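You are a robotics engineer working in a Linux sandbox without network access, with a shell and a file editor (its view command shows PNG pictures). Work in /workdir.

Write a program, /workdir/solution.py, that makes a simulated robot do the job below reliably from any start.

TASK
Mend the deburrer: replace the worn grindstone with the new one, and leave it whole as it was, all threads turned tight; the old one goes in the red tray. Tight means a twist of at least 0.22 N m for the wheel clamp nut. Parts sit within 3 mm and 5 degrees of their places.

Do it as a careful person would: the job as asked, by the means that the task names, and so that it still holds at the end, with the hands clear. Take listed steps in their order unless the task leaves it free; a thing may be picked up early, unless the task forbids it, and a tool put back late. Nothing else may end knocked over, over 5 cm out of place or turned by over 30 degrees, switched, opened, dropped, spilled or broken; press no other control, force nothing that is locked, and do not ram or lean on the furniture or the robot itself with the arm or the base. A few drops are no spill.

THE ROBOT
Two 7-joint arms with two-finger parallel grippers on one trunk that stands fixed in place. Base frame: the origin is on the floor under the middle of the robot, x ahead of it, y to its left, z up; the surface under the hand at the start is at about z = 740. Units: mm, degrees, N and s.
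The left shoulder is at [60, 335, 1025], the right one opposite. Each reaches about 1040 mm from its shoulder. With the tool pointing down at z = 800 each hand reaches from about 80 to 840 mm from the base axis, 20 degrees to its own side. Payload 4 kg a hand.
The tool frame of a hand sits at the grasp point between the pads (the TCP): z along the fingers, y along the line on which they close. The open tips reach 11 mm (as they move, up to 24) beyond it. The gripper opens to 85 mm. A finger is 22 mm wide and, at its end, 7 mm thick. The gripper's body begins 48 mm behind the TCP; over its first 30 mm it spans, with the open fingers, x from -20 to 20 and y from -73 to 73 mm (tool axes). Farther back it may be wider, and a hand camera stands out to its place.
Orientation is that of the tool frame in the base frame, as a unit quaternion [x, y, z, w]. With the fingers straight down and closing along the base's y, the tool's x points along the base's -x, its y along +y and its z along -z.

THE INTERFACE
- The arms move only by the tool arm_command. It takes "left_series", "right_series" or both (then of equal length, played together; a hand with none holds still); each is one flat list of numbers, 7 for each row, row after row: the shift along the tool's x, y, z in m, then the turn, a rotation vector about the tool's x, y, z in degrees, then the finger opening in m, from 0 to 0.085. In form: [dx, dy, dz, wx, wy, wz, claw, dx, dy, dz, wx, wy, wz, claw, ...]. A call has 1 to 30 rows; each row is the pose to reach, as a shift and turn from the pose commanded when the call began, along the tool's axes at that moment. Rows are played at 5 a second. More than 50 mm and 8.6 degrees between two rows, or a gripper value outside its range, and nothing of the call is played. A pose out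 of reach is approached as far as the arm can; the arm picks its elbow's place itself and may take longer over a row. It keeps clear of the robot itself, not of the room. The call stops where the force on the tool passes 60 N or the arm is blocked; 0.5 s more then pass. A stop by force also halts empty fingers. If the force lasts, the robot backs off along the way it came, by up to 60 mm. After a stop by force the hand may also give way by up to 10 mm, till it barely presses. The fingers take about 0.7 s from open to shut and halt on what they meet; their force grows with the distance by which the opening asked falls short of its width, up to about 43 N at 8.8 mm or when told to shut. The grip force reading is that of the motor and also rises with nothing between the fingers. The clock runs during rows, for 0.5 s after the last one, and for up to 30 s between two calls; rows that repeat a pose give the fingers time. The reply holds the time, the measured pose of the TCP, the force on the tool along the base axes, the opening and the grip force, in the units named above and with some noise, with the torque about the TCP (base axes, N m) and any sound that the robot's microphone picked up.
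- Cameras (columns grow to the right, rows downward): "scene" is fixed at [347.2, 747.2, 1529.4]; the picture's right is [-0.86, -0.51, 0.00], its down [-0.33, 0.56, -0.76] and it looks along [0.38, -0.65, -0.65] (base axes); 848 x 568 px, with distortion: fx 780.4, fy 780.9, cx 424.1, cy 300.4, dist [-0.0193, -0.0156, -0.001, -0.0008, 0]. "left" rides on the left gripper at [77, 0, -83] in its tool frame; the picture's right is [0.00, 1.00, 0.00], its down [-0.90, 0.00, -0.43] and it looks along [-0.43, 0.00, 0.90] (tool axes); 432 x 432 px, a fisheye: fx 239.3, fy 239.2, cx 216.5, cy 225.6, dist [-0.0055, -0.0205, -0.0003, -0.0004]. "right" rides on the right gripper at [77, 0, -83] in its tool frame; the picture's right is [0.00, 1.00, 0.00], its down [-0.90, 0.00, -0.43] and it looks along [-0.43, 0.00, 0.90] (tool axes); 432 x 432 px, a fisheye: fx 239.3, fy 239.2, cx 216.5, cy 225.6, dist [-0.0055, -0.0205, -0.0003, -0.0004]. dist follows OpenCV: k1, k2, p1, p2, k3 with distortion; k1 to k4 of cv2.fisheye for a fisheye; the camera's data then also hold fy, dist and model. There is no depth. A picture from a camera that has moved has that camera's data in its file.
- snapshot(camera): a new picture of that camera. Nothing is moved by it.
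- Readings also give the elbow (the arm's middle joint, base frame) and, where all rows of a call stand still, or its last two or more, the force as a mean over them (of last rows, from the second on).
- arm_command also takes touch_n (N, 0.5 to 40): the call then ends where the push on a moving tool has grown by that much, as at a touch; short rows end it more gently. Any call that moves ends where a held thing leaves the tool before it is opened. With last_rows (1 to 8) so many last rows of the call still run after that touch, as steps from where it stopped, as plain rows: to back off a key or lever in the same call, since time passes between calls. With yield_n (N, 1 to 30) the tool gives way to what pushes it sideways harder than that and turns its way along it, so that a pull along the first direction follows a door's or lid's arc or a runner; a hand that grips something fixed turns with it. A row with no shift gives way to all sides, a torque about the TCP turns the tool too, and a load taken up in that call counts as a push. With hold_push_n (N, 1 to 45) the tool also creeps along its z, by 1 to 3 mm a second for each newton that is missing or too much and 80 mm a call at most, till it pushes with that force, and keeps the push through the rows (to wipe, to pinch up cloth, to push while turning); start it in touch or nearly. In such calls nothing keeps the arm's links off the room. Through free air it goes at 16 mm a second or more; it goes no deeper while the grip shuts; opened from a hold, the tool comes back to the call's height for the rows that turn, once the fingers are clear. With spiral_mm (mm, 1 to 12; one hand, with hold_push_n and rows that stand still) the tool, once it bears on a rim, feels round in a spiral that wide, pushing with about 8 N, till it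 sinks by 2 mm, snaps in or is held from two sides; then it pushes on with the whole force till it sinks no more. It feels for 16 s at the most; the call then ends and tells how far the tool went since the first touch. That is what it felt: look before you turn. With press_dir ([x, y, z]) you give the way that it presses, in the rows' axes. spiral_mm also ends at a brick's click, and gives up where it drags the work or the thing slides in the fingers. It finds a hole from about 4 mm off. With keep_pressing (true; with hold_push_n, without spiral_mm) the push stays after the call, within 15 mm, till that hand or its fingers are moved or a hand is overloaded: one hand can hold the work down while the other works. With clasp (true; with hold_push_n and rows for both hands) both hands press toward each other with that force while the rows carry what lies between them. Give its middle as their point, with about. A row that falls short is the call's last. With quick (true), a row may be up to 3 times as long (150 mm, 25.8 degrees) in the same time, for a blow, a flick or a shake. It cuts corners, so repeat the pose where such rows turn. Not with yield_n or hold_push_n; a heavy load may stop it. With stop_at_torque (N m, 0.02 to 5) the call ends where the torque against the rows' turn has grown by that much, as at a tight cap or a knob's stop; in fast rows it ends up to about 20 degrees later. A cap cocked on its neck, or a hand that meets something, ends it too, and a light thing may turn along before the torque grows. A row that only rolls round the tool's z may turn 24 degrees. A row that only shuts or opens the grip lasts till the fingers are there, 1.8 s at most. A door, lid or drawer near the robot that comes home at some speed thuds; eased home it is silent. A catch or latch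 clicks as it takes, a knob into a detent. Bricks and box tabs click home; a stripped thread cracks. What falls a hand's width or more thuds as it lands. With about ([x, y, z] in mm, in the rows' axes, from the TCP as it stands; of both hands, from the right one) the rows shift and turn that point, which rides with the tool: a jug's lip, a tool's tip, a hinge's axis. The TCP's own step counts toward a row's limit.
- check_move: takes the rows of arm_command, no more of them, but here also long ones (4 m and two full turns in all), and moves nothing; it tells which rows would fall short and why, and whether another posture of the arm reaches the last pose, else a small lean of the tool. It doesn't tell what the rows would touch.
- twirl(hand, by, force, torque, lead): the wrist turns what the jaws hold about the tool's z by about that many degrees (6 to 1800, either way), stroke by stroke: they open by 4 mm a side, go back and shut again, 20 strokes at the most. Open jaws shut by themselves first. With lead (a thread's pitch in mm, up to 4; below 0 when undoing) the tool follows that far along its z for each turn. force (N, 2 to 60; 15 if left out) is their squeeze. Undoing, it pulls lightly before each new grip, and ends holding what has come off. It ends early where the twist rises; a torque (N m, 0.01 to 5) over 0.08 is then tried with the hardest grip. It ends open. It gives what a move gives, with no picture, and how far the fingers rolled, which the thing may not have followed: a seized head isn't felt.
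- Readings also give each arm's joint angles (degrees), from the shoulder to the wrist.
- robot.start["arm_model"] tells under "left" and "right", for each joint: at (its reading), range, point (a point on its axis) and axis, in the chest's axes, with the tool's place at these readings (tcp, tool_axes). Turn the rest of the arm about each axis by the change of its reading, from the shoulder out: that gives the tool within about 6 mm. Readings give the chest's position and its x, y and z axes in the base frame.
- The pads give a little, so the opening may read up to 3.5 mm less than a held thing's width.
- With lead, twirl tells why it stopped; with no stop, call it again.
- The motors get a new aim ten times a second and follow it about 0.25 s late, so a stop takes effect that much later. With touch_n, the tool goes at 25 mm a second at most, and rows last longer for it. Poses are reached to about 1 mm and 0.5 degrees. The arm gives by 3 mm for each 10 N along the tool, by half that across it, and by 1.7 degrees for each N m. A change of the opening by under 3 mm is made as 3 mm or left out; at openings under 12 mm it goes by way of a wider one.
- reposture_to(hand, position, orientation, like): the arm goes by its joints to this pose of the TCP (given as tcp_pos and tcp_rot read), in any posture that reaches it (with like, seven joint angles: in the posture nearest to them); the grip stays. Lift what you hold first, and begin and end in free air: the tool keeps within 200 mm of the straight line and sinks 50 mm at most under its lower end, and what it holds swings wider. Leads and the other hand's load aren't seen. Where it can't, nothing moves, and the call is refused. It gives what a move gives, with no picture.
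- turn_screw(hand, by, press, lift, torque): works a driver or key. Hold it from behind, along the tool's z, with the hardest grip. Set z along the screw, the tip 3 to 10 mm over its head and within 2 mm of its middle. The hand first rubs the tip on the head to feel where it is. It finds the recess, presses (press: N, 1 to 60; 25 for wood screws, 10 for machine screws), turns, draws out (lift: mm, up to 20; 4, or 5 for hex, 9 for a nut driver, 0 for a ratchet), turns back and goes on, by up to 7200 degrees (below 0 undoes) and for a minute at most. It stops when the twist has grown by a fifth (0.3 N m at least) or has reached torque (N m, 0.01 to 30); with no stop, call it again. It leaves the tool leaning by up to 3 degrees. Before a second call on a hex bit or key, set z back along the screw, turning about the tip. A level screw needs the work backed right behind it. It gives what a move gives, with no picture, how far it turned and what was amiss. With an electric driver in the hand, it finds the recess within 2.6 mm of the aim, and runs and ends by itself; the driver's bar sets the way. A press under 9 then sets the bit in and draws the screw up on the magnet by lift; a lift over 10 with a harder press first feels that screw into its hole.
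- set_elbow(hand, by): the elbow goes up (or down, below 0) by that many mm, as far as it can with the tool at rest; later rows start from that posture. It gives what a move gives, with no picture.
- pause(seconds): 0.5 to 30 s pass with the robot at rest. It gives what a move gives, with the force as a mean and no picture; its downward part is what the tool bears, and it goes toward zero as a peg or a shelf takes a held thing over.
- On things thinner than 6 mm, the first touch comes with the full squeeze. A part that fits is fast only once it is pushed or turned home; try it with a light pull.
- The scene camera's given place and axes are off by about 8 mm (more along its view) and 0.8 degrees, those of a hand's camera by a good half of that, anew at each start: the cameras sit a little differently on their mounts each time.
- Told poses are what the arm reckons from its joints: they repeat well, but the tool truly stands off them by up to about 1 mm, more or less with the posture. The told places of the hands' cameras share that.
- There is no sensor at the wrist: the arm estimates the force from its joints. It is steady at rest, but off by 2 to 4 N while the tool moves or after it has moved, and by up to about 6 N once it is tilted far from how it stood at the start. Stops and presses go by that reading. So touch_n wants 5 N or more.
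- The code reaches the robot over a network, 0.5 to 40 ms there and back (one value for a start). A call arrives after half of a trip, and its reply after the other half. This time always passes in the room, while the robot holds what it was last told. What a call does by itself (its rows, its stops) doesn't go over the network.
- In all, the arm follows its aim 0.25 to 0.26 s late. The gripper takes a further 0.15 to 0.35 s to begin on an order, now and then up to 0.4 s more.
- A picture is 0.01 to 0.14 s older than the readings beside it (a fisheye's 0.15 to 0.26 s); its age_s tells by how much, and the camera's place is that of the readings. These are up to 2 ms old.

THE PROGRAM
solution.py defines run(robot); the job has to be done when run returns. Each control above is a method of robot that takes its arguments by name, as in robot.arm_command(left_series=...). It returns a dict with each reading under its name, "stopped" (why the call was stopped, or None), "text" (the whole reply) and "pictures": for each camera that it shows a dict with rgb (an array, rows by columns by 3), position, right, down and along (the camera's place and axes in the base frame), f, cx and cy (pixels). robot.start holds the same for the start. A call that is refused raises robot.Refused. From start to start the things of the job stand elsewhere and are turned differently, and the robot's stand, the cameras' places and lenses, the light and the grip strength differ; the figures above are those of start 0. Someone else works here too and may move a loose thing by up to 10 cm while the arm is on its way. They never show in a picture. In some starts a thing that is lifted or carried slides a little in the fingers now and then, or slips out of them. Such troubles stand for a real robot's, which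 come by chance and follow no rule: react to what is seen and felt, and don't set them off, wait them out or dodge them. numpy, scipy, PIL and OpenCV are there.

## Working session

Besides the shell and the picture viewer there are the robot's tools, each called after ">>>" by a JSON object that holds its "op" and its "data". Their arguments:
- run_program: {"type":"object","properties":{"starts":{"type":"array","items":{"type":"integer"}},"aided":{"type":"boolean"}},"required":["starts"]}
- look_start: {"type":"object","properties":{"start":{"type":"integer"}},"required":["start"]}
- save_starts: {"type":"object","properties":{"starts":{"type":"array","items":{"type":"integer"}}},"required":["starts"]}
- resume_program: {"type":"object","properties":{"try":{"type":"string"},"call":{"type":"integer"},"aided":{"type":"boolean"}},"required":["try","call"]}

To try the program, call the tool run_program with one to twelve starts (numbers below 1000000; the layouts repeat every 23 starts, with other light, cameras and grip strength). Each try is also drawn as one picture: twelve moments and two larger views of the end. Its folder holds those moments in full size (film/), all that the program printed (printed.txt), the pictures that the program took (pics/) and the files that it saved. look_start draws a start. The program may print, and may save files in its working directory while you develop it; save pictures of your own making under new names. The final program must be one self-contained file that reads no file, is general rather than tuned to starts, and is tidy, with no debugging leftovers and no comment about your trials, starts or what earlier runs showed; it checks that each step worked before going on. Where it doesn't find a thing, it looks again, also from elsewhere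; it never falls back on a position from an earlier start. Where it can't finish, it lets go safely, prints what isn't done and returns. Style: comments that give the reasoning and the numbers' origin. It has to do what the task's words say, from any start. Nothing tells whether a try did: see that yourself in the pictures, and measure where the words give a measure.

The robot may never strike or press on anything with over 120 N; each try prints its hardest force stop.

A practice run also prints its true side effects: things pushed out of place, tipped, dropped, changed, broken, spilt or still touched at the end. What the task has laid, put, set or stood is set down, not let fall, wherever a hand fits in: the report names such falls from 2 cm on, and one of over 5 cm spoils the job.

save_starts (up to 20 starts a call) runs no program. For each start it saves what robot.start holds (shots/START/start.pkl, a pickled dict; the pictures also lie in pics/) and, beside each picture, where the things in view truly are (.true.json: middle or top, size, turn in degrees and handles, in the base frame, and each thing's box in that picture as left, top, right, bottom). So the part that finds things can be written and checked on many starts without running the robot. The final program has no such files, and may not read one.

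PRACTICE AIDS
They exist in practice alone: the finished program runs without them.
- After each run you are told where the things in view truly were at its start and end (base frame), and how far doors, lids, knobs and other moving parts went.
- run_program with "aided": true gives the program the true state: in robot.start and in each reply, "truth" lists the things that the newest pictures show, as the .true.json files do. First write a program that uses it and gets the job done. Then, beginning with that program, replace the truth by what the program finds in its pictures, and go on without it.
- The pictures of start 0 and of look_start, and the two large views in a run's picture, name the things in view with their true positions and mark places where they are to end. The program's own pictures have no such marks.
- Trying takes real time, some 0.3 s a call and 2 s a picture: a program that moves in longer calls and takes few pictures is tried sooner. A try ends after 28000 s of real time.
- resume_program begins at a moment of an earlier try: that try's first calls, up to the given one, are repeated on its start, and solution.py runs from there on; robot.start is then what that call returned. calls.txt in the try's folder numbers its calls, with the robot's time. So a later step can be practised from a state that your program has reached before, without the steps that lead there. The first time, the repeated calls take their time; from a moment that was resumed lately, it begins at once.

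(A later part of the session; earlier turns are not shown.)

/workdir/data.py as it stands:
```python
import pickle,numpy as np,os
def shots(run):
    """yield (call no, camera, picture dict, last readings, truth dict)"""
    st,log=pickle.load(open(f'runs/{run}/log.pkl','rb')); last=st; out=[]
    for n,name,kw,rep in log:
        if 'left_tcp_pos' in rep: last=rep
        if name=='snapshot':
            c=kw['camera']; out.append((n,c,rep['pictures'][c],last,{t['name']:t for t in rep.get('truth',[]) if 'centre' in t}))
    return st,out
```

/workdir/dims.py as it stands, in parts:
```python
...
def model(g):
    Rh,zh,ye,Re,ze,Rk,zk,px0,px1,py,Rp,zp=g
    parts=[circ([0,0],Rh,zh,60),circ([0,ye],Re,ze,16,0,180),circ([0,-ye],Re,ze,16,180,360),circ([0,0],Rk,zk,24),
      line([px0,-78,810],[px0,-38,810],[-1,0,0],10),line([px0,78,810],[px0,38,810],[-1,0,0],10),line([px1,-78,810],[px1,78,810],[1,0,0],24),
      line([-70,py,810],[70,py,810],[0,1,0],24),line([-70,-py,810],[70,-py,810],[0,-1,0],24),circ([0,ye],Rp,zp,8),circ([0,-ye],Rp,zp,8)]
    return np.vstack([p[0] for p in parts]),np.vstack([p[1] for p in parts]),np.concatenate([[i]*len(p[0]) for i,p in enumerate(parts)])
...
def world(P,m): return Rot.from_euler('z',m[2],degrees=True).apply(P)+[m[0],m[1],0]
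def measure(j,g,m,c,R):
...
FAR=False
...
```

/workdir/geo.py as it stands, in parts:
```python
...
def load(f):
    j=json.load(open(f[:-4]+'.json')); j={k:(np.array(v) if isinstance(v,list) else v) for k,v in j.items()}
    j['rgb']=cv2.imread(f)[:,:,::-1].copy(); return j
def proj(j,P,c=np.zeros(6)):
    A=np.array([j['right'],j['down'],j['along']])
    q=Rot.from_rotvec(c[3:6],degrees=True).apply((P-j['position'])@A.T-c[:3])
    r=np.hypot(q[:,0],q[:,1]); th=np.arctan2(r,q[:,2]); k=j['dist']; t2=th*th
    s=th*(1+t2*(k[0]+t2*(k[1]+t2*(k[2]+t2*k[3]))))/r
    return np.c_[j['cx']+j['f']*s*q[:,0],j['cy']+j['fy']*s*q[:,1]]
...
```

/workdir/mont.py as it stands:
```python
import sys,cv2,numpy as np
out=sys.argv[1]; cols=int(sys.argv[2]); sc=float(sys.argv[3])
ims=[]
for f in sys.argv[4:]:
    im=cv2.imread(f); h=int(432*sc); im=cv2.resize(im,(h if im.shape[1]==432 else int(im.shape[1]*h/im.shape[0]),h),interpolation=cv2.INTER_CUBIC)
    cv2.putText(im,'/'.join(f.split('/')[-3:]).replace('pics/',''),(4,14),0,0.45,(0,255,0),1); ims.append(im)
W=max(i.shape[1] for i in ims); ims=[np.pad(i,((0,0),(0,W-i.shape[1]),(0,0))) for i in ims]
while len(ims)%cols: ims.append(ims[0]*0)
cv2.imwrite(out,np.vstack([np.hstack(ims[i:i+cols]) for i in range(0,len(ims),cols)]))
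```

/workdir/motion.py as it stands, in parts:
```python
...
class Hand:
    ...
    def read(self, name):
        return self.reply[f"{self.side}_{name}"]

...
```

```bash
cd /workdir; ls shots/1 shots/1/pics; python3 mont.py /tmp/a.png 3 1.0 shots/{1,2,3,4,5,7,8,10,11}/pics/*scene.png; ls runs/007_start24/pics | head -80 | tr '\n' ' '
```

```text
shots/1:
pics
start.pkl

shots/1/pics:
000_left.json
000_left.png
000_left.true.json
000_right.json
000_right.png
000_right.true.json
000_scene.json
000_scene.png
000_scene.true.json
000_left.json 000_left.png 000_right.json 000_right.png 000_scene.json 000_scene.png 006_right.json 006_right.png 009_right.json 009_right.png 013_right.json 013_right.png 017_right.json 017_right.png 021_right.json 021_right.png 024_right.json 024_right.png 028_right.json 028_right.png 034_left.json 034_left.png 037_left.json 037_left.png 041_left.json 041_left.png 045_left.json 045_left.png 049_left.json 049_left.png 052_left.json 052_left.png 056_left.json 056_left.png 060_left.json 060_left.png 063_left.json 063_left.png 071_left.json 071_left.png 075_left.json 075_left.png 078_left.json 078_left.png 082_left.json 082_left.png 085_left.json 085_left.png 090_left.json 090_left.png 093_left.json 093_left.png 099_left.json 099_left.png 103_left.json 103_left.png 110_left.json 110_left.png 125_left.json 125_left.png 126_scene.json 126_scene.png 130_left.json 130_left.png 133_left.json 133_left.png 137_left.json 137_left.png 141_left.json 141_left.png 142_scene.json 142_scene.png 146_left.json 146_left.png 149_left.json 149_left.png 155_left.json 155_left.png 159_left.json 159_left.png 
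```

View /tmp/a.png

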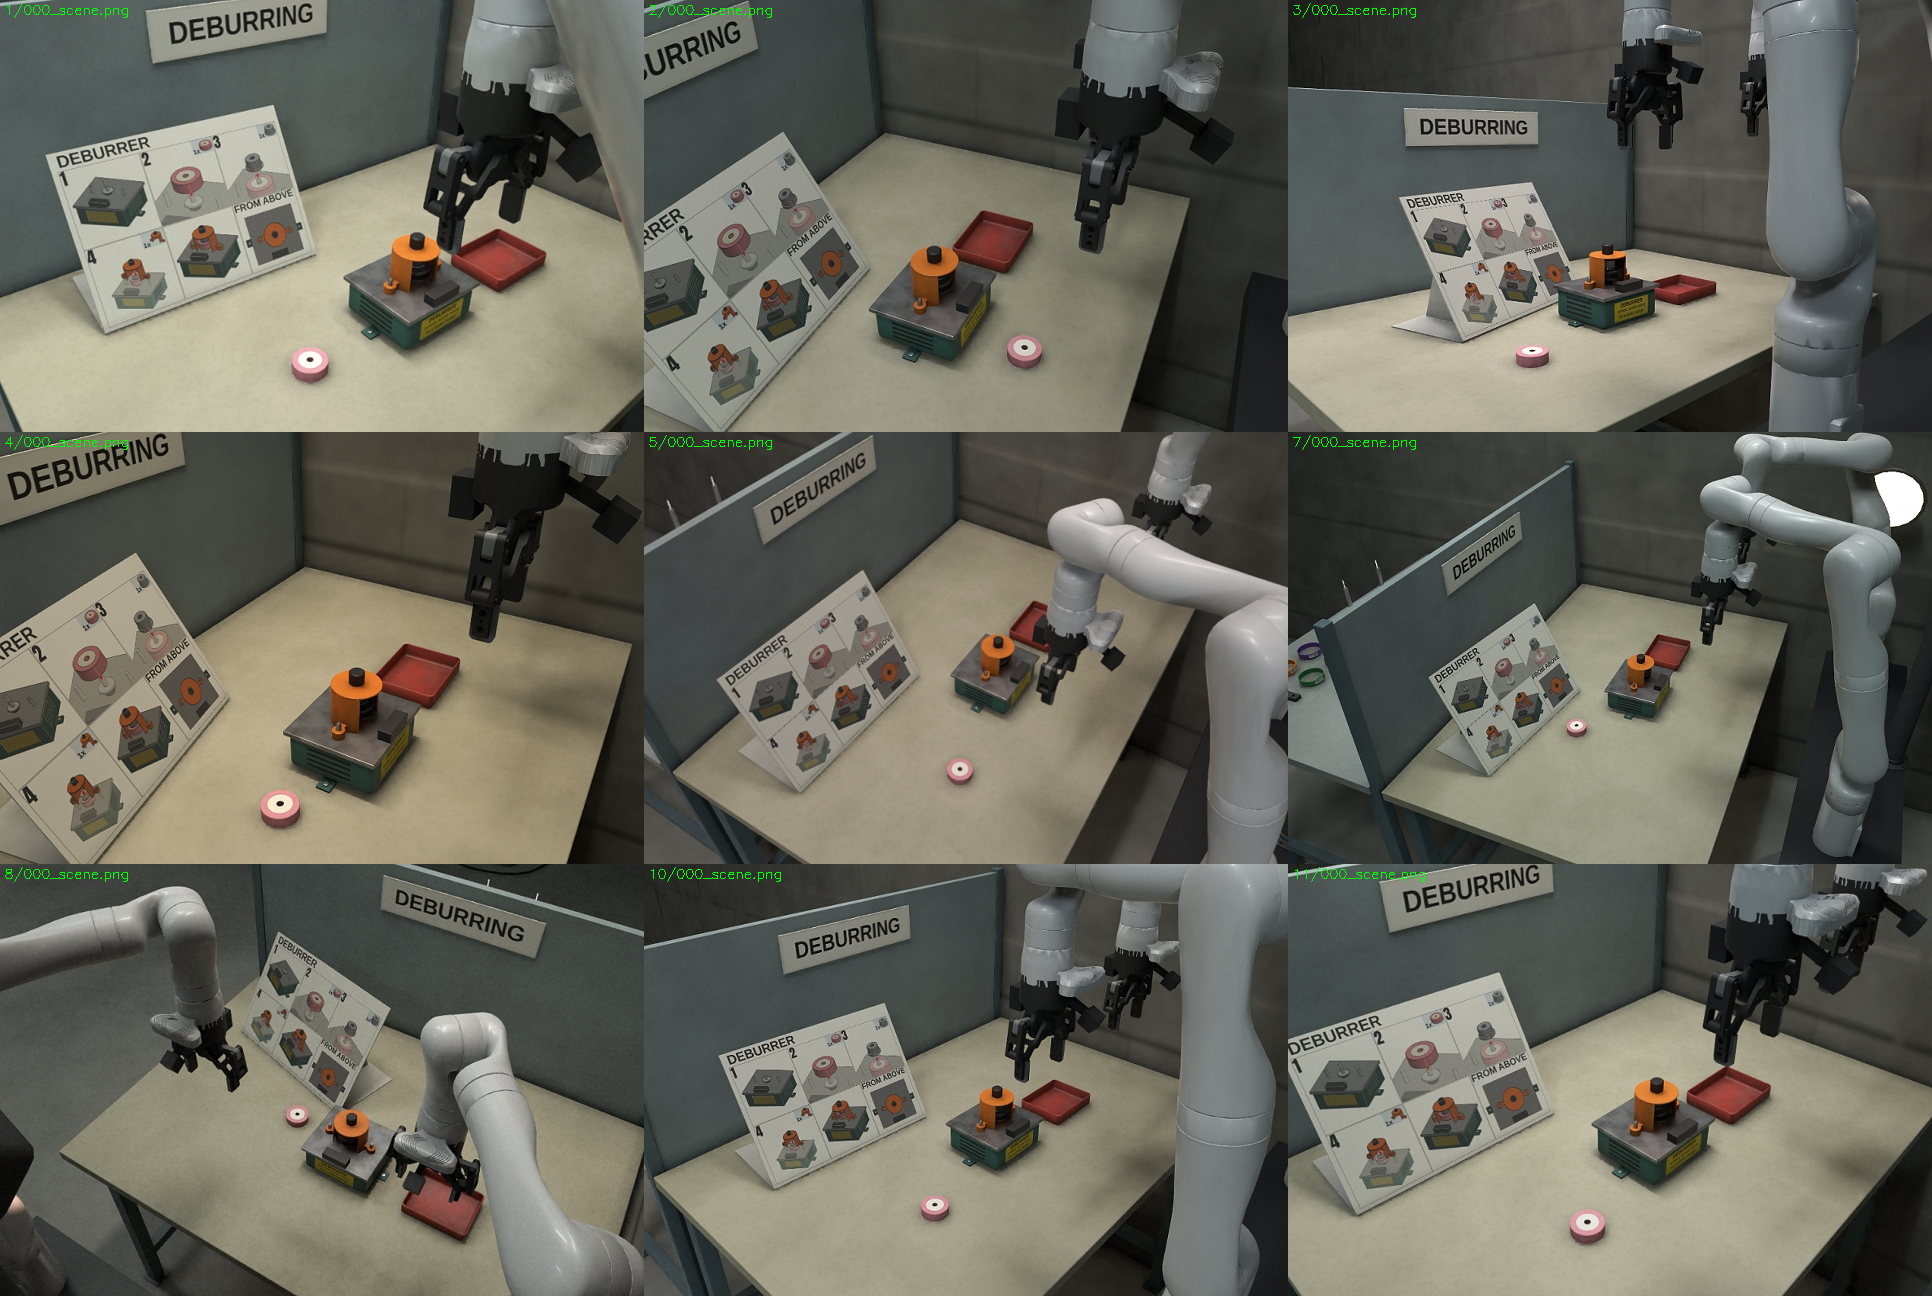

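```bash
cd /workdir; ls runs/007_start26/pics/*.png | grep -v scene | wc -l; python3 mont.py /tmp/a.png 6 0.75 $(ls runs/007_start26/pics/*.png | grep -v scene | head -30); python3 mont.py /tmp/b.png 6 0.75 $(ls runs/007_start26/pics/*.png | grep -v scene | tail -n +31 | head -30);  python3 mont.py /tmp/c.png 6 0.75 $(ls runs/007_start26/pics/*.png | grep -v scene | tail -n +61 | head -30)
```

```text
76
```

View /tmp/a.png

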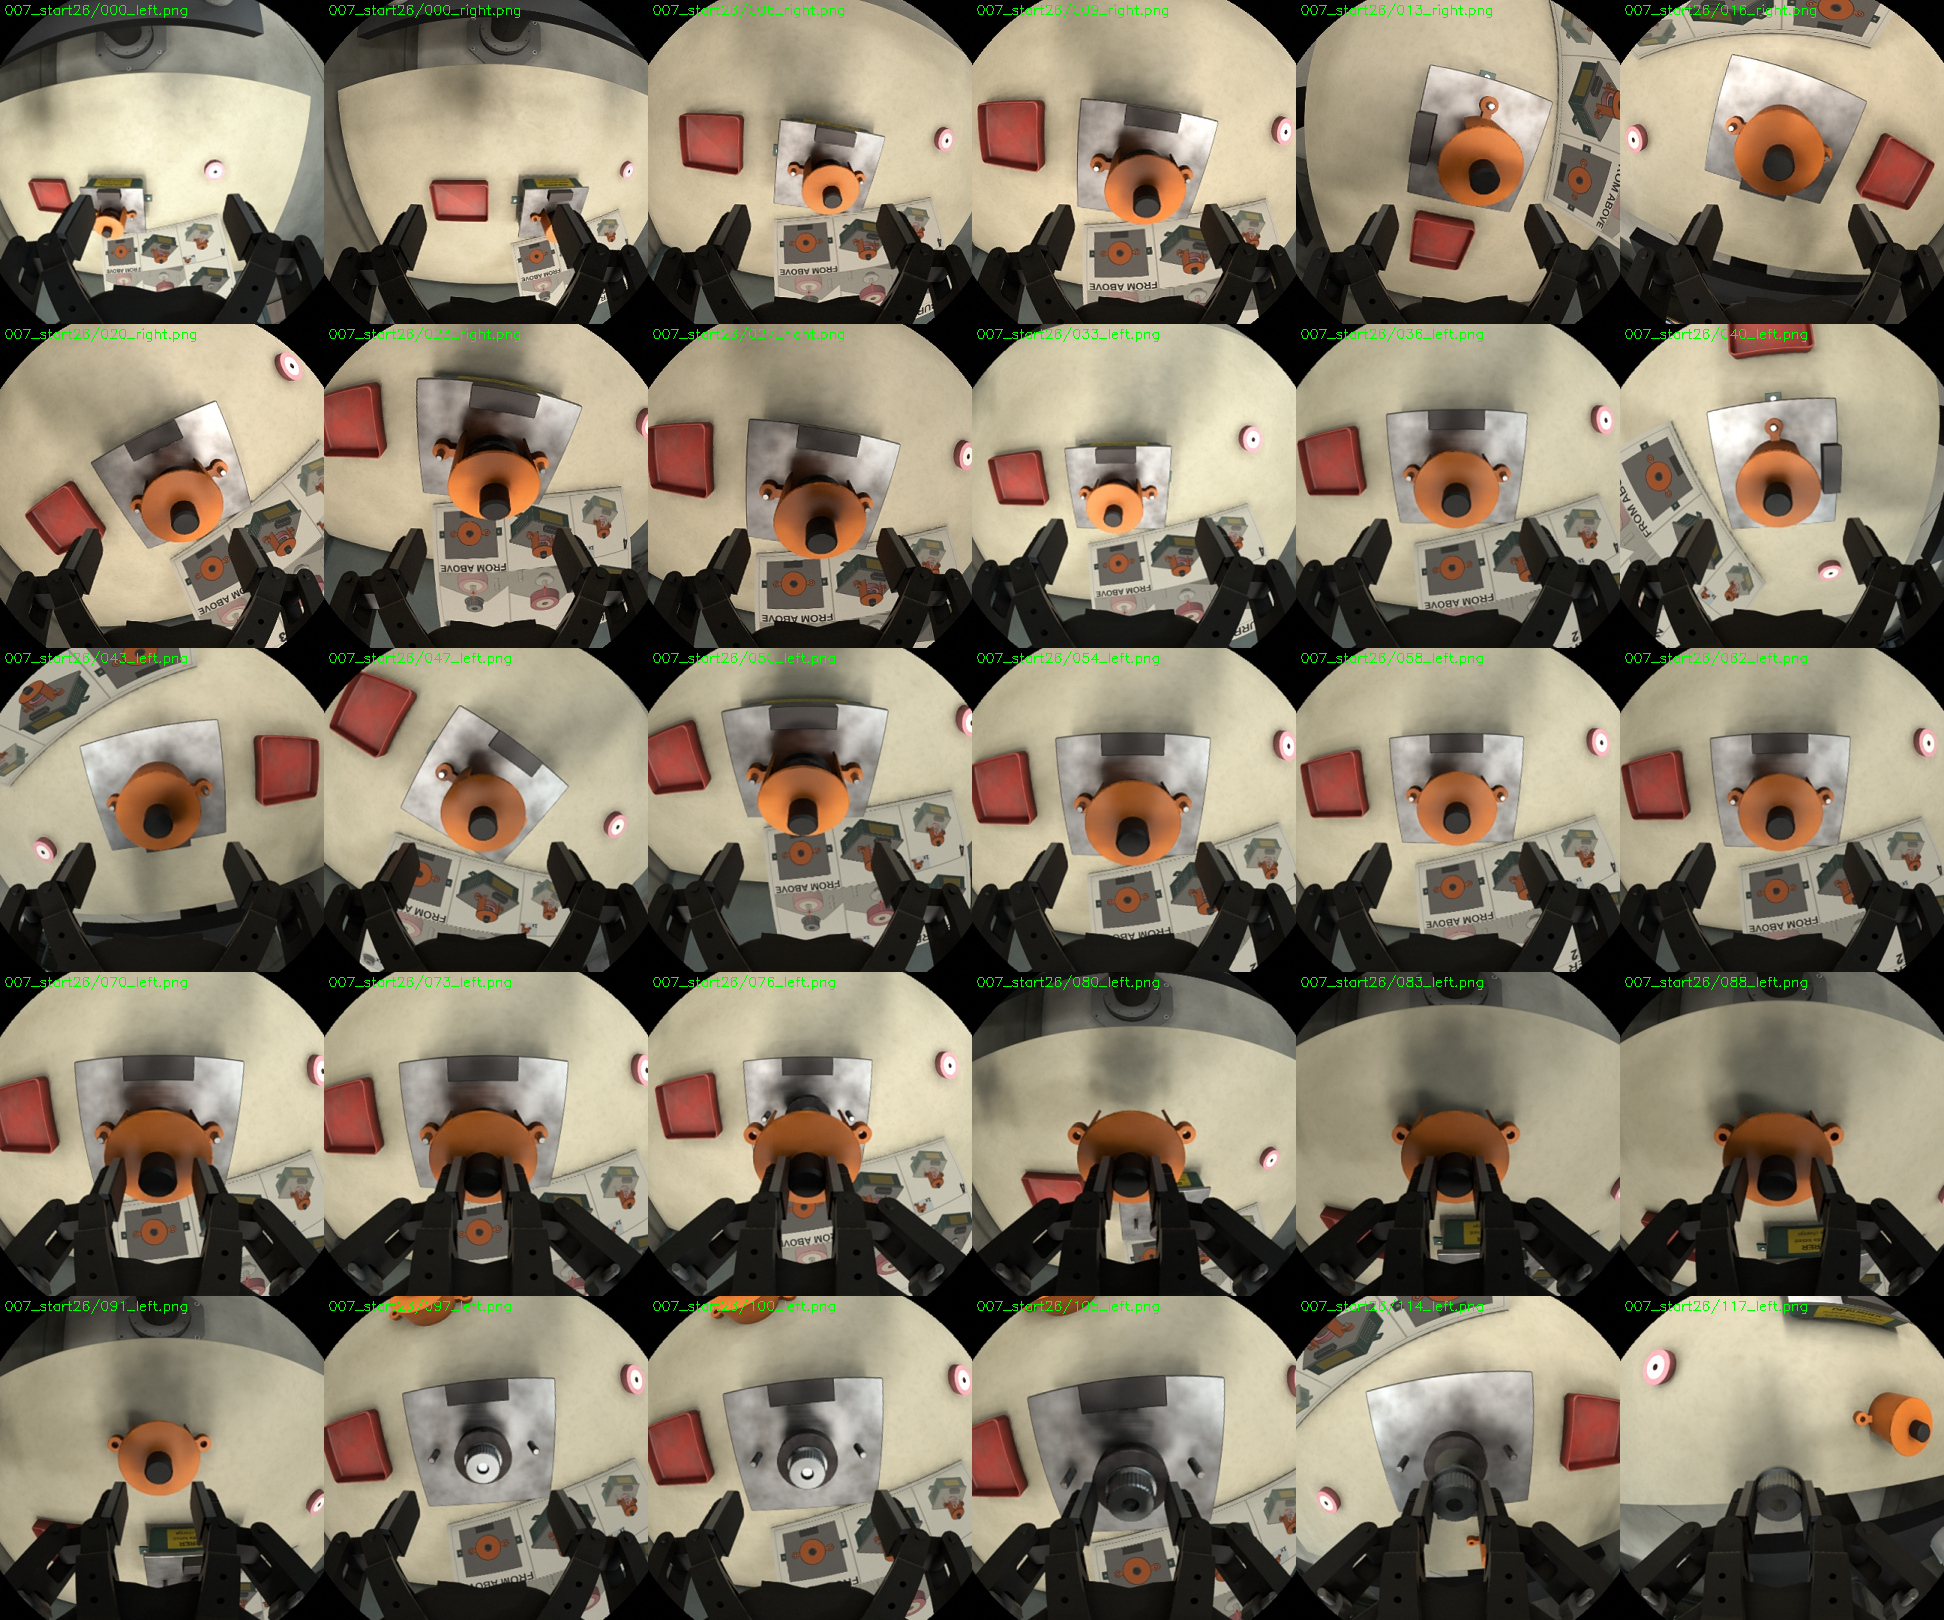

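View /tmp/b.png

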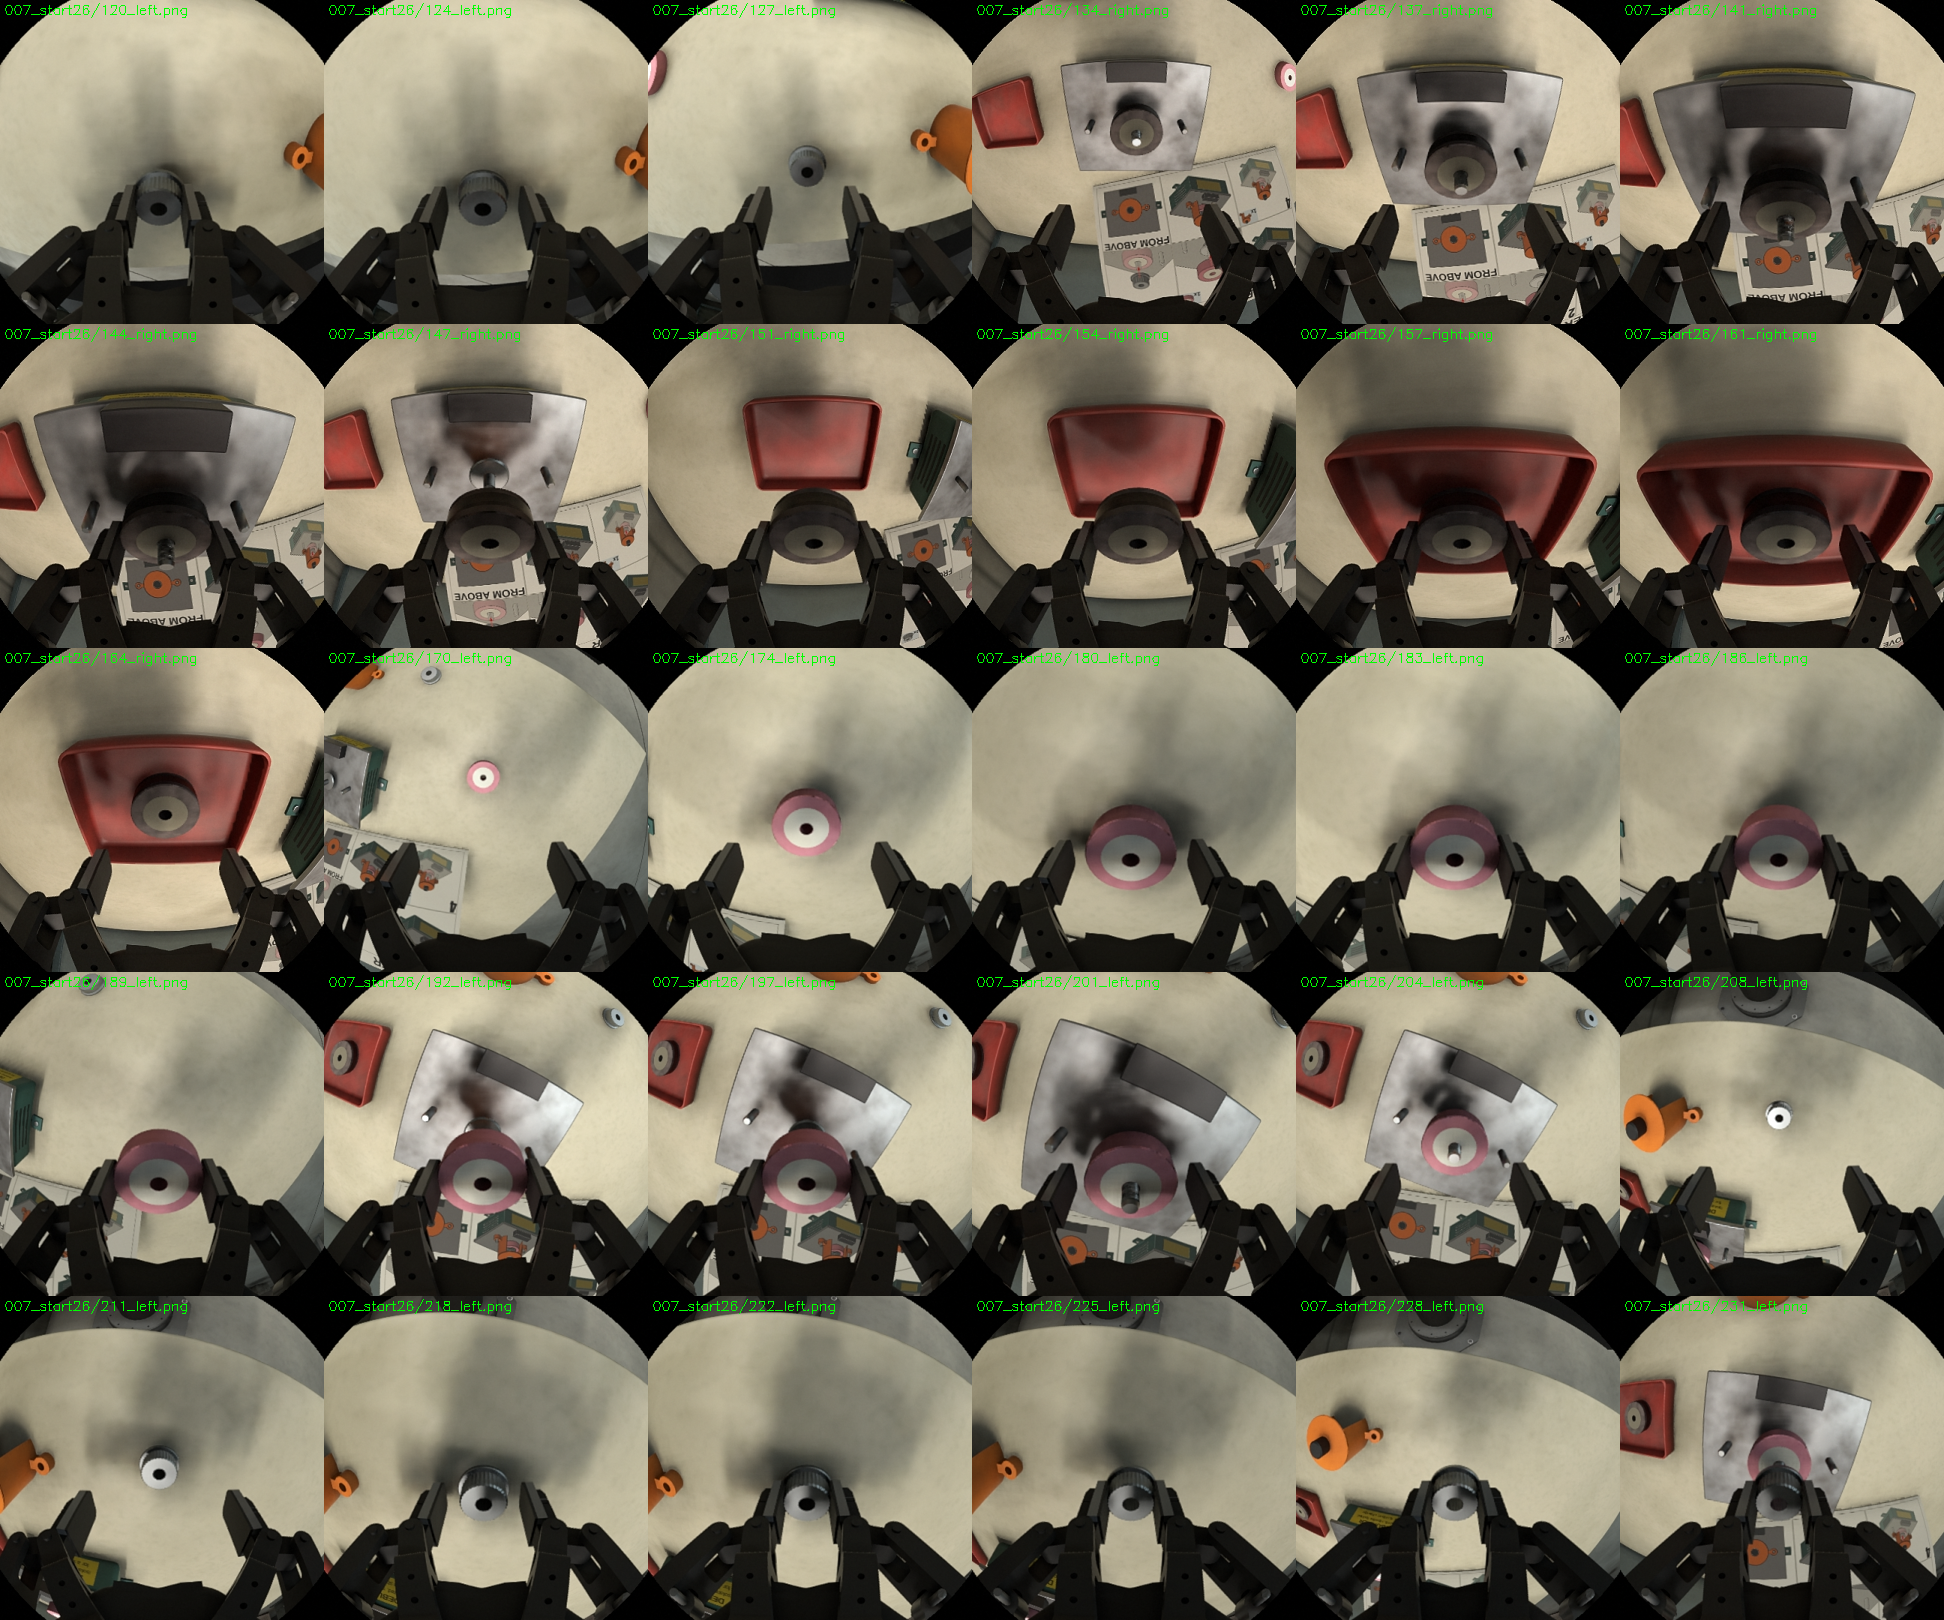

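View /tmp/c.png

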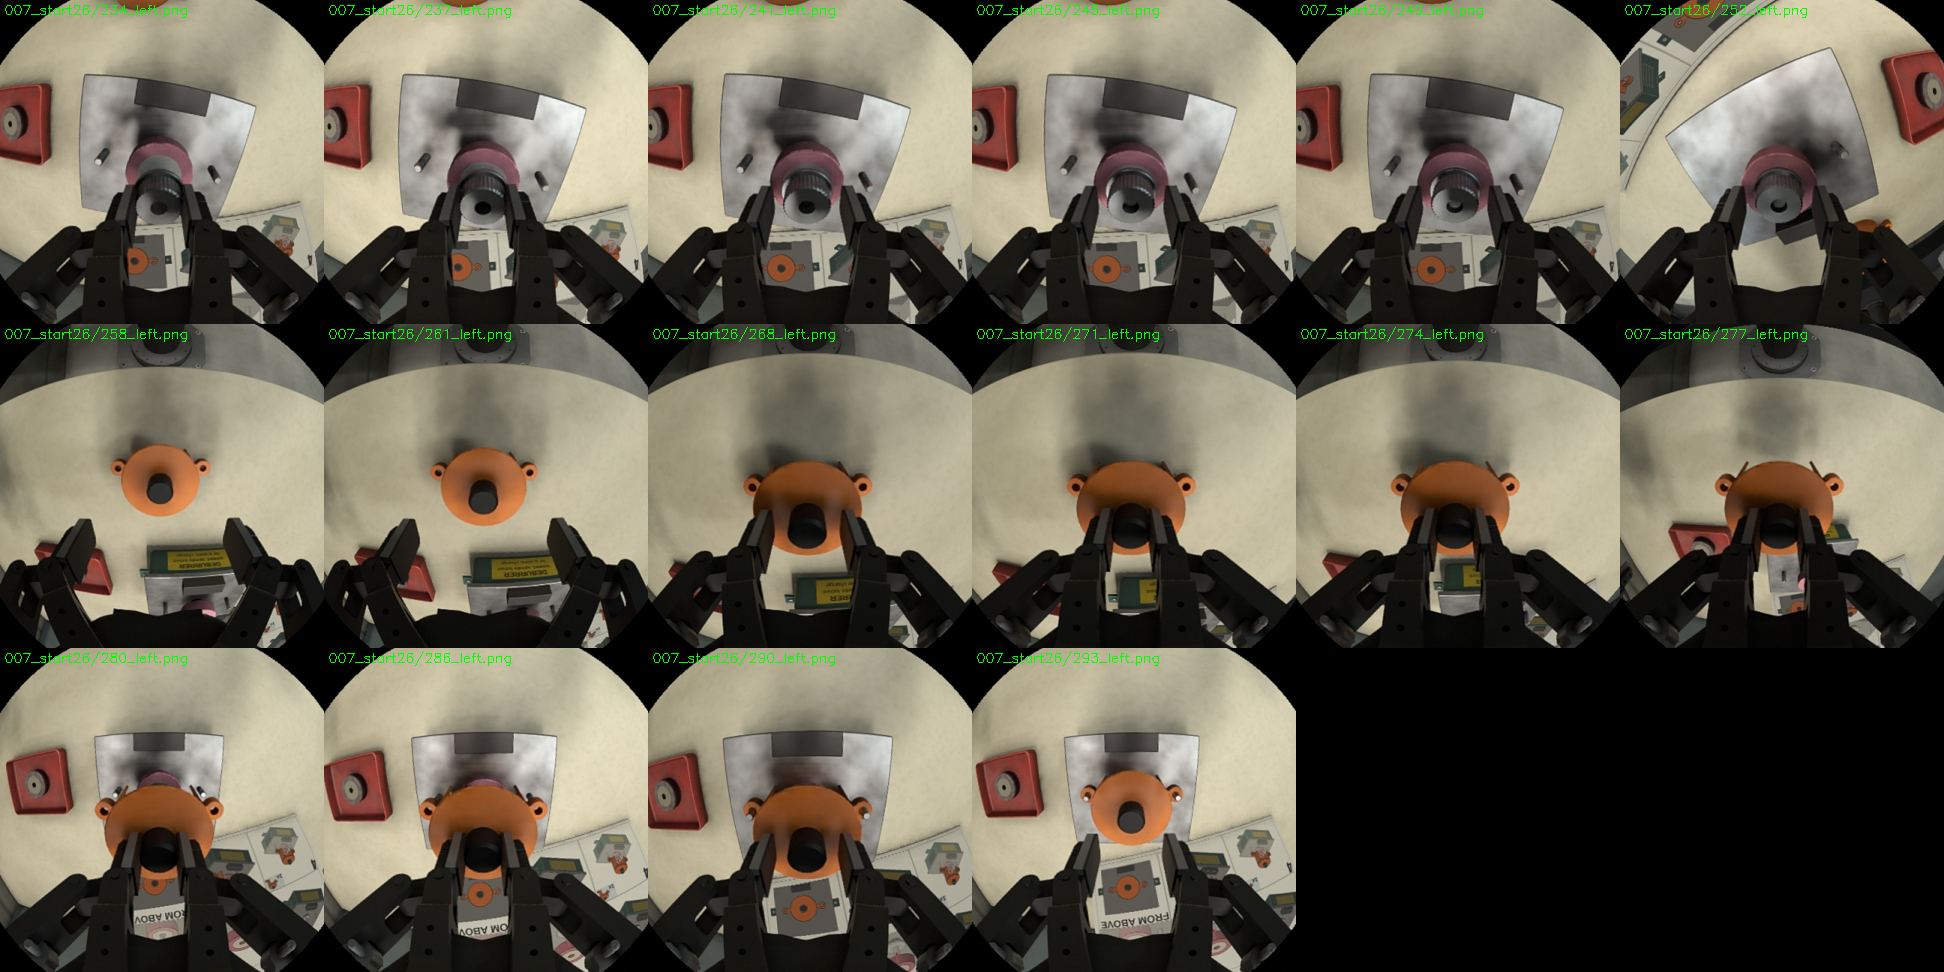

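```bash
cd /workdir; cat shots/1/pics/000_left.json; echo; cat shots/2/pics/000_left.json; echo; cat shots/2/pics/000_left.true.json; echo; time python3 dims.py
```

```text
{"position": [332.1, 211.5, 1190.0], "right": [-0.002, 1.0, 0.0002], "down": [0.9022, 0.0018, 0.4313], "along": [0.4313, 0.0011, -0.9022], "f": 239.3, "cx": 216.5, "cy": 225.6, "fy": 239.2, "dist": [-0.0055, -0.0205, -0.0003, -0.0004], "model": "fisheye", "age_s": 0.165}
{"position": [291.9, 69.9, 1223.8], "right": [0.0003, 1.0, -0.0016], "down": [0.9029, 0.0004, 0.43], "along": [0.43, -0.0016, -0.9029], "f": 239.3, "cx": 216.5, "cy": 225.6, "fy": 239.2, "dist": [-0.0055, -0.0205, -0.0003, -0.0004], "model": "fisheye", "age_s": 0.251}
{"time_s": 0.0, "things": [{"name": "grindstone", "centre": [488.0, -77.0, 750.0], "size": [56.0, 56.0, 20.0], "yaw": 170.0, "tilt": 0, "foot_top_z": [740.0, 760.0], "box": [136, 201, 162, 228]}, {"name": "wheel hood", "centre": [655.0, -90.0, 853.0], "size": [128.0, 78.0, 87.0], "yaw": -90.0, "tilt": 0, "foot_top_z": [810.0, 897.0], "box": [131, 283, 176, 324]}, {"name": "wheel clamp nut", "centre": [655.0, -90.0, 854.0], "size": [36.0, 36.0, 20.0], "yaw": -90.0, "tilt": 0, "foot_top_z": [844.0, 864.0]}, {"name": "worn grindstone", "centre": [655.0, -90.0, 834.0], "size": [56.0, 56.0, 20.0], "yaw": -90.0, "tilt": 0, "foot_top_z": [824.0, 844.0], "box": [138, 285, 157, 302]}, {"name": "red tray", "top": [650.0, -330.0, 744.0], "size": [134.0, 104.0], "yaw": -90.0}, {"name": "red tray", "centre": [650.0, -330.0, 755.0], "size": [150.0, 120.0, 30.0], "yaw": -90.0, "tilt": 0, "foot_top_z": [740.0, 770.0], "box": [46, 248, 102, 293]}]}
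{'Rh': 38.88, 'zh': 874.79, 'ye': 53.66, 'Re': 10.06, 'ze': 823.49, 'Rk': 11.95, 'zk': 895.89, 'px0': -75.22, 'px1': 79.16, 'py': 84.63, 'Rp': 2.75, 'zp': 836.62}
{'Rh': 38.86, 'zh': 874.75, 'ye': 53.6, 'Re': 10.1, 'ze': 824.03, 'Rk': 11.9, 'zk': 895.75, 'px0': -75.02, 'px1': 79.72, 'py': 84.75, 'Rp': 2.69, 'zp': 836.75}
{'Rh': 38.86, 'zh': 874.75, 'ye': 53.58, 'Re': 10.12, 'ze': 824.24, 'Rk': 11.88, 'zk': 895.71, 'px0': -74.96, 'px1': 79.86, 'py': 84.8, 'Rp': 2.67, 'zp': 836.78}
{'Rh': 38.86, 'zh': 874.75, 'ye': 53.58, 'Re': 10.12, 'ze': 824.34, 'Rk': 11.88, 'zk': 895.7, 'px0': -74.94, 'px1': 79.91, 'py': 84.83, 'Rp': 2.67, 'zp': 836.78}
{'Rh': 38.87, 'zh': 874.76, 'ye': 53.58, 'Re': 10.12, 'ze': 824.4, 'Rk': 11.88, 'zk': 895.7, 'px0': -74.94, 'px1': 79.93, 'py': 84.84, 'Rp': 2.67, 'zp': 836.79}
006_start1 left [ 0.75 -0.3 ] -0.1 [-4.59 -1.5  -6.07 -0.   -0.11  0.01] mad 0.28 1330
006_start1 right [-0.93  0.02] -0.0 [ 0.74  0.74  1.6  -0.06  0.3  -0.66] mad 0.22 1335
006_start2 left [-1.03 -1.17] 0.11 [-0.69 -1.7  -2.98 -0.07 -0.45 -0.09] mad 0.21 1263
006_start2 right [-0.86  1.47] -0.04 [-0.26  0.55  2.35  0.41 -0.06 -0.39] mad 0.22 1337
006_start3 left [0.71 0.78] 0.05 [ 0.77  2.9   0.75 -0.31 -0.48  0.21] mad 0.27 1343
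006_start3 right [-0.23 -1.13] 0.15 [-1.95 -2.81  3.94  0.36  0.38 -0.38] mad 0.27 1307
006_start6 left [0.54 0.88] 0.22 [ 1.85 -2.42  4.55  0.46 -0.19  0.02] mad 0.2 1332
006_start6 right [ 0.03 -1.02] 0.16 [ 0.92  3.36  3.17 -0.04 -0.33  0.51] mad 0.21 1336
006_start9 left [1.9  0.91] -0.52 [ 2.    1.64  5.97 -0.19 -0.11 -0.9 ] mad 0.28 1343
006_start9 right [-0.62 -1.51] 0.03 [ 7.27 -0.81 -0.96  0.48 -0.15 -0.35] mad 0.21 1358
006_start13 left [1.88 0.05] 0.08 [-2.95 -0.01 -4.1  -0.18  0.07 -0.25] mad 0.31 1311
006_start13 right [-1.1  -0.35] 0.43 [-3.86 -1.44  3.05  0.65 -0.05  0.4 ] mad 0.23 1329
007_start24 left [-1.41 -1.3 ] -0.02 [ 0.61 -0.05  3.36 -0.54 -0.24  0.01] mad 0.23 1329
007_start24 right [0.72 0.82] -0.23 [ 0.73  5.24  4.78 -0.01 -0.69 -0.12] mad 0.25 1361
007_start25 left [-0.52  1.89] -0.07 [ 3.9  -2.82  1.56  0.52  0.   -0.2 ] mad 0.23 1254
007_start25 right [ 0.23 -1.15] -0.02 [ 5.91 -0.58 -0.74  0.6  -0.66 -0.24] mad 0.25 1334
007_start26 left [-0.4  -1.48] 0.23 [ 1.68  5.    8.38  0.45 -0.48 -0.18] mad 0.21 1346
007_start26 right [-1.24  1.48] 0.05 [-2.28  0.05  7.63 -0.31 -0.14 -0.1 ] mad 0.23 1330
007_start29 left [-0.94 -0.25] 0.35 [-0.38 -2.76 11.42  0.23  0.37  0.12] mad 0.27 1306
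007_start29 right [1.46 0.64] 0.22 [-0.29  2.51 -6.77  0.16 -0.24  0.16] mad 0.23 1339
007_start32 left [-2.05 -1.96] -0.38 [-5.95 -4.73 -2.31 -0.03 -0.29  0.3 ] mad 0.21 1322
007_start32 right [1.03 0.87] -0.09 [-0.28  1.59  3.03  0.28 -0.3  -0.14] mad 0.22 1334
007_start36 left [-2.15  0.88] 0.14 [ 0.67  1.09 -8.88  0.27  0.06  0.05] mad 0.27 1334
007_start36 right [1.01 0.78] 0.26 [ 0.12 -1.45 -0.84  0.48 -0.67  0.44] mad 0.23 1341
[(0, np.float64(-0.02), np.float64(0.26)), (1, np.float64(0.0), np.float64(0.33)), (2, np.float64(-0.02), np.float64(0.3)), (3, np.float64(-0.01), np.float64(0.25)), (4, np.float64(0.17), np.float64(0.28)), (5, np.float64(-0.14), np.float64(0.23)), (6, np.float64(-0.02), np.float64(0.17)), (7, np.float64(-0.05), np.float64(0.23)), (8, np.float64(0.01), np.float64(0.18)), (9, np.float64(0.01), np.float64(0.19)), (10, np.float64(0.01), np.float64(0.27))]
real	0m24.108s
user	0m46.685s
sys	0m0.481s
```

```bash
cd /workdir; cat > /tmp/off.py <<'E'
import sys; sys.path.insert(0,'/workdir')
from geo import *
from data import shots
import pickle
cal=pickle.load(open('cal0.pkl','rb'))
for run in ['007_start24','007_start25','007_start26','007_start29','007_start32','007_start36']:
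    st,sh=shots(run); m=np.array([s[4]['wheel hood']['centre'] for s in sh if 'wheel hood' in s[4]][0])
    for side in('left','right'):
        e=cal[run,side][:2]-m[:2]; out=[]
        for n,c,p,last,T in sh[14:]:
            if c!=side: continue
            w=last[side+'_width']; tcp=np.array(last[side+'_tcp_pos']); R=Rot.from_quat(last[side+'_tcp_rot'])
            if last[side+'_finger_force']<15: continue
            for name,t in T.items():
                d=np.array(t['centre'])-tcp
                if np.linalg.norm(d[:2])<12 and np.linalg.norm(tcp[:2]-m[:2])<20 and d[2]>-52 and tcp[2]>890 and ((name=='wheel hood')==(w<27)) and (('nut' in name)==(27<w<35)):
                    y=R.apply([0,1,0])[:2]
                    out.append(f"{name[:9]} {d[:2]@y:.1f}/{-e@y:.1f}")
        print(run,side,out)
E
python3 /tmp/off.py
```

```text
007_start24 left ['wheel hoo -0.0/1.3', 'wheel hoo 0.6/1.3', 'wheel cla -0.3/-0.3', 'wheel cla -0.5/-0.3', 'wheel cla -0.8/-0.3', 'grindston 0.5/0.9', 'grindston 0.8/0.9']
007_start24 right ['worn grin 0.2/-0.8']
007_start25 left []
007_start25 right ['wheel hoo 0.5/1.2', 'wheel hoo -0.0/1.2', 'wheel cla -0.0/1.2', 'worn grin -0.3/1.2', 'grindston -0.1/1.2', 'grindston 0.4/1.2', 'wheel cla -0.7/1.1', 'wheel cla 0.6/1.1', 'wheel hoo 0.1/1.1', 'wheel hoo -0.4/1.2']
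007_start26 left ['wheel hoo 0.3/1.5', 'wheel hoo 0.4/1.5', 'wheel cla -0.1/-1.5', 'grindston -0.1/1.2', 'grindston 0.6/1.2', 'wheel cla -0.1/1.4', 'wheel cla 0.2/1.4', 'wheel hoo 0.4/1.5', 'wheel hoo -0.4/1.5']
007_start26 right ['worn grin 0.3/-1.5']
007_start29 left ['wheel hoo -0.2/0.3', 'wheel hoo 0.2/0.3', 'wheel cla -0.9/-0.0', 'wheel cla -0.4/-0.0', 'grindston 0.1/-0.0', 'grindston 0.2/-0.0', 'wheel cla 0.7/0.2', 'wheel hoo -0.0/0.2', 'wheel hoo -0.2/0.3']
007_start29 right ['worn grin -0.9/-0.6']
007_start32 left ['grindston 0.9/1.6', 'grindston 1.1/1.6']
007_start32 right ['wheel hoo -0.0/-0.9', 'wheel hoo -0.1/-0.9', 'wheel cla 0.3/-0.6', 'worn grin 0.7/-0.9', 'wheel cla 0.1/-1.0', 'wheel cla -0.5/-1.0', 'wheel hoo -0.2/-0.9', 'wheel hoo 0.4/-0.9']
007_start36 left ['grindston 0.2/2.1', 'grindston 0.9/2.1']
007_start36 right ['wheel hoo -0.1/-0.8', 'wheel hoo 0.4/-0.8', 'wheel cla -0.5/-0.3', 'worn grin -0.4/-0.8', 'wheel cla -0.3/-1.0', 'wheel cla 0.3/-1.0', 'wheel hoo -0.2/-0.8', 'wheel hoo -0.2/-0.8']
```

```bash
cd /workdir; cat > /tmp/cal2.py <<'E'
import sys; sys.path.insert(0,'/workdir')
src=open('/workdir/dims.py').read().split("FAR=False")[0]
exec(src); FAR=False
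import pickle
cal=pickle.load(open('cal0.pkl','rb'))
g=np.array([38.87,874.76,53.58,10.12,824.4,11.88,895.7,-74.94,79.93,84.84,2.67,836.79])
def proj2(j,tcp,P,c,e):
    # e: tilt x,y (deg, about tcp, world), f scale %, cx, cy, k1, z offset, fy scale
    P=Rot.from_rotvec([e[0],e[1],0],degrees=True).apply(P-tcp)+tcp
    j=dict(j); j['f']*=1+e[2]/100; j['fy']*=1+e[2]/100+e[6]/100; j['cx']+=e[3]; j['cy']+=e[4]; j['dist']=np.array(j['dist'])+[e[5]/100,0,0,0]
    return proj(j,P,c)
allr={}
for run in ['006_start1','006_start2','006_start9','006_start13','007_start24','007_start25','007_start26','007_start29','007_start32','007_start36']:
    st,sh=shots(run)
    for side in('left','right'):
        v=[s for s in sh[:14] if s[1]==side]; t=np.array(v[0][4]['wheel hood']['centre'][:2]); x0=cal[run,side]
        M=[measure(s[2],g,x0[:3],x0[3:],2) for s in v]
        line_=f'{run} {side:5}'
        for lab,free in (('none',[]),('tilt',[0,1]),('intr',[2,3,4,5,6]),('all',[0,1,2,3,4,5,6])):
            def res(x):
                e=np.zeros(7); e[free]=x[9:]
                P=world(model(g)[0],x[:3]); return np.concatenate([((proj2(s[2],np.array(s[3][side+'_tcp_pos']),P[ok],x[3:9],e)-q[ok])*n[ok]).sum(1) for s,(ok,q,n,k) in zip(v,M)])
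            f=least_squares(res,np.r_[x0,np.zeros(len(free))],loss='cauchy',f_scale=.4,max_nfev=20)
            allr.setdefault(lab,[]).append(np.r_[f.x[:2]-t,f.x[2],np.median(abs(res(f.x)))])
            if lab in('tilt','intr'): line_+=f' | {lab} {np.round(f.x[:2]-t,1)} {np.round(f.x[9:],2)} {np.median(abs(res(f.x))):.3f}'
        print(line_)
for k,v in allr.items(): print(k,np.sqrt((np.array(v)**2).mean(0)).round(3))
E
python3 /tmp/cal2.py
```

```text
006_start1 left  | tilt [ 0.8 -0.4] [0.06 0.02] 0.284 | intr [ 0.7 -0.3] [ 0.91  0.23  5.99 -0.36  0.5 ] 0.246
006_start1 right | tilt [-1.  -0.2] [ 0.14 -0.04] 0.210 | intr [-0.9  0. ] [ 0.32  2.25  1.78 -1.01  0.11] 0.209
006_start2 left  | tilt [-1. -1.] [-0.1   0.02] 0.205 | intr [-1.  -1.2] [ 0.49  1.11  2.2  -0.79  0.41] 0.194
006_start2 right | tilt [-0.7  1.5] [-0.    0.06] 0.205 | intr [-0.9  1.5] [ 0.09  1.66  3.88 -1.02  0.27] 0.193
006_start9 left  | tilt [1.9 1.4] [-0.24  0.  ] 0.253 | intr [1.9 0.9] [ 0.73 -1.49  1.86 -0.95  0.13] 0.281
006_start9 right | tilt [-0.6 -1.4] [-0.05  0.02] 0.213 | intr [-0.6 -1.5] [ 0.11  0.66  3.42 -1.12  0.27] 0.211
006_start13 left  | tilt [ 1.6 -0. ] [ 0.05 -0.14] 0.304 | intr [1.8 0.1] [ 0.93  0.66  6.84 -0.42  0.57] 0.280
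006_start13 right | tilt [-1.2 -0.5] [ 0.07 -0.08] 0.235 | intr [-1.1 -0.4] [ 0.09  1.83  2.37 -0.19  0.19] 0.230
007_start24 left  | tilt [-1.5 -1.2] [-0.06 -0.04] 0.227 | intr [-1.4 -1.3] [ 0.62  0.22  4.28 -0.86  0.3 ] 0.227
007_start24 right | tilt [0.9 0.6] [0.1  0.11] 0.229 | intr [0.7 0.8] [ 0.72  0.29  5.48 -2.57  0.35] 0.237
007_start25 left  | tilt [-0.4  1.8] [0.05 0.07] 0.225 | intr [-0.5  1.9] [ 0.09  0.06  0.7  -0.82  0.27] 0.222
007_start25 right | tilt [ 0.2 -1.3] [ 0.08 -0.03] 0.247 | intr [ 0.2 -1.2] [ 0.26  1.05  5.38 -0.93  0.48] 0.233
007_start26 left  | tilt [-0.3 -1.6] [0.04 0.07] 0.212 | intr [-0.4 -1.5] [ 0.53 -0.7   1.15 -0.47  0.12] 0.208
007_start26 right | tilt [-1.1  1.2] [0.13 0.06] 0.215 | intr [-1.2  1.5] [ 0.01 -0.62  1.5  -0.67  0.24] 0.229
007_start29 left  | tilt [-1.2 -0.3] [-0.   -0.13] 0.253 | intr [-1.  -0.2] [ 0.7  -0.6   1.74 -0.23  0.15] 0.253
007_start29 right | tilt [1.3 0.5] [ 0.07 -0.07] 0.226 | intr [1.4 0.6] [ 0.81  0.82  6.2  -1.34  0.37] 0.222
007_start32 left  | tilt [-2.  -1.9] [-0.04  0.02] 0.206 | intr [-2.1 -2. ] [ 0.44 -0.57  2.55 -0.68  0.2 ] 0.205
007_start32 right | tilt [0.9 0.9] [ 0.01 -0.07] 0.215 | intr [1.  0.9] [ 0.51  1.94  4.91 -1.67  0.25] 0.214
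007_start36 left  | tilt [-2.1  0.4] [0.26 0.02] 0.246 | intr [-2.2  0.9] [0.14 2.4  4.8  0.23 0.24] 0.260
007_start36 right | tilt [0.9 0.6] [ 0.07 -0.05] 0.225 | intr [1.  0.8] [ 0.64  1.9   7.87 -1.86  0.52] 0.219
none [1.233 1.116 0.229 0.242]
tilt [1.211 1.08  0.218 0.233]
intr [1.232 1.116 0.222 0.23 ]
all [1.212 1.084 0.213 0.221]
```

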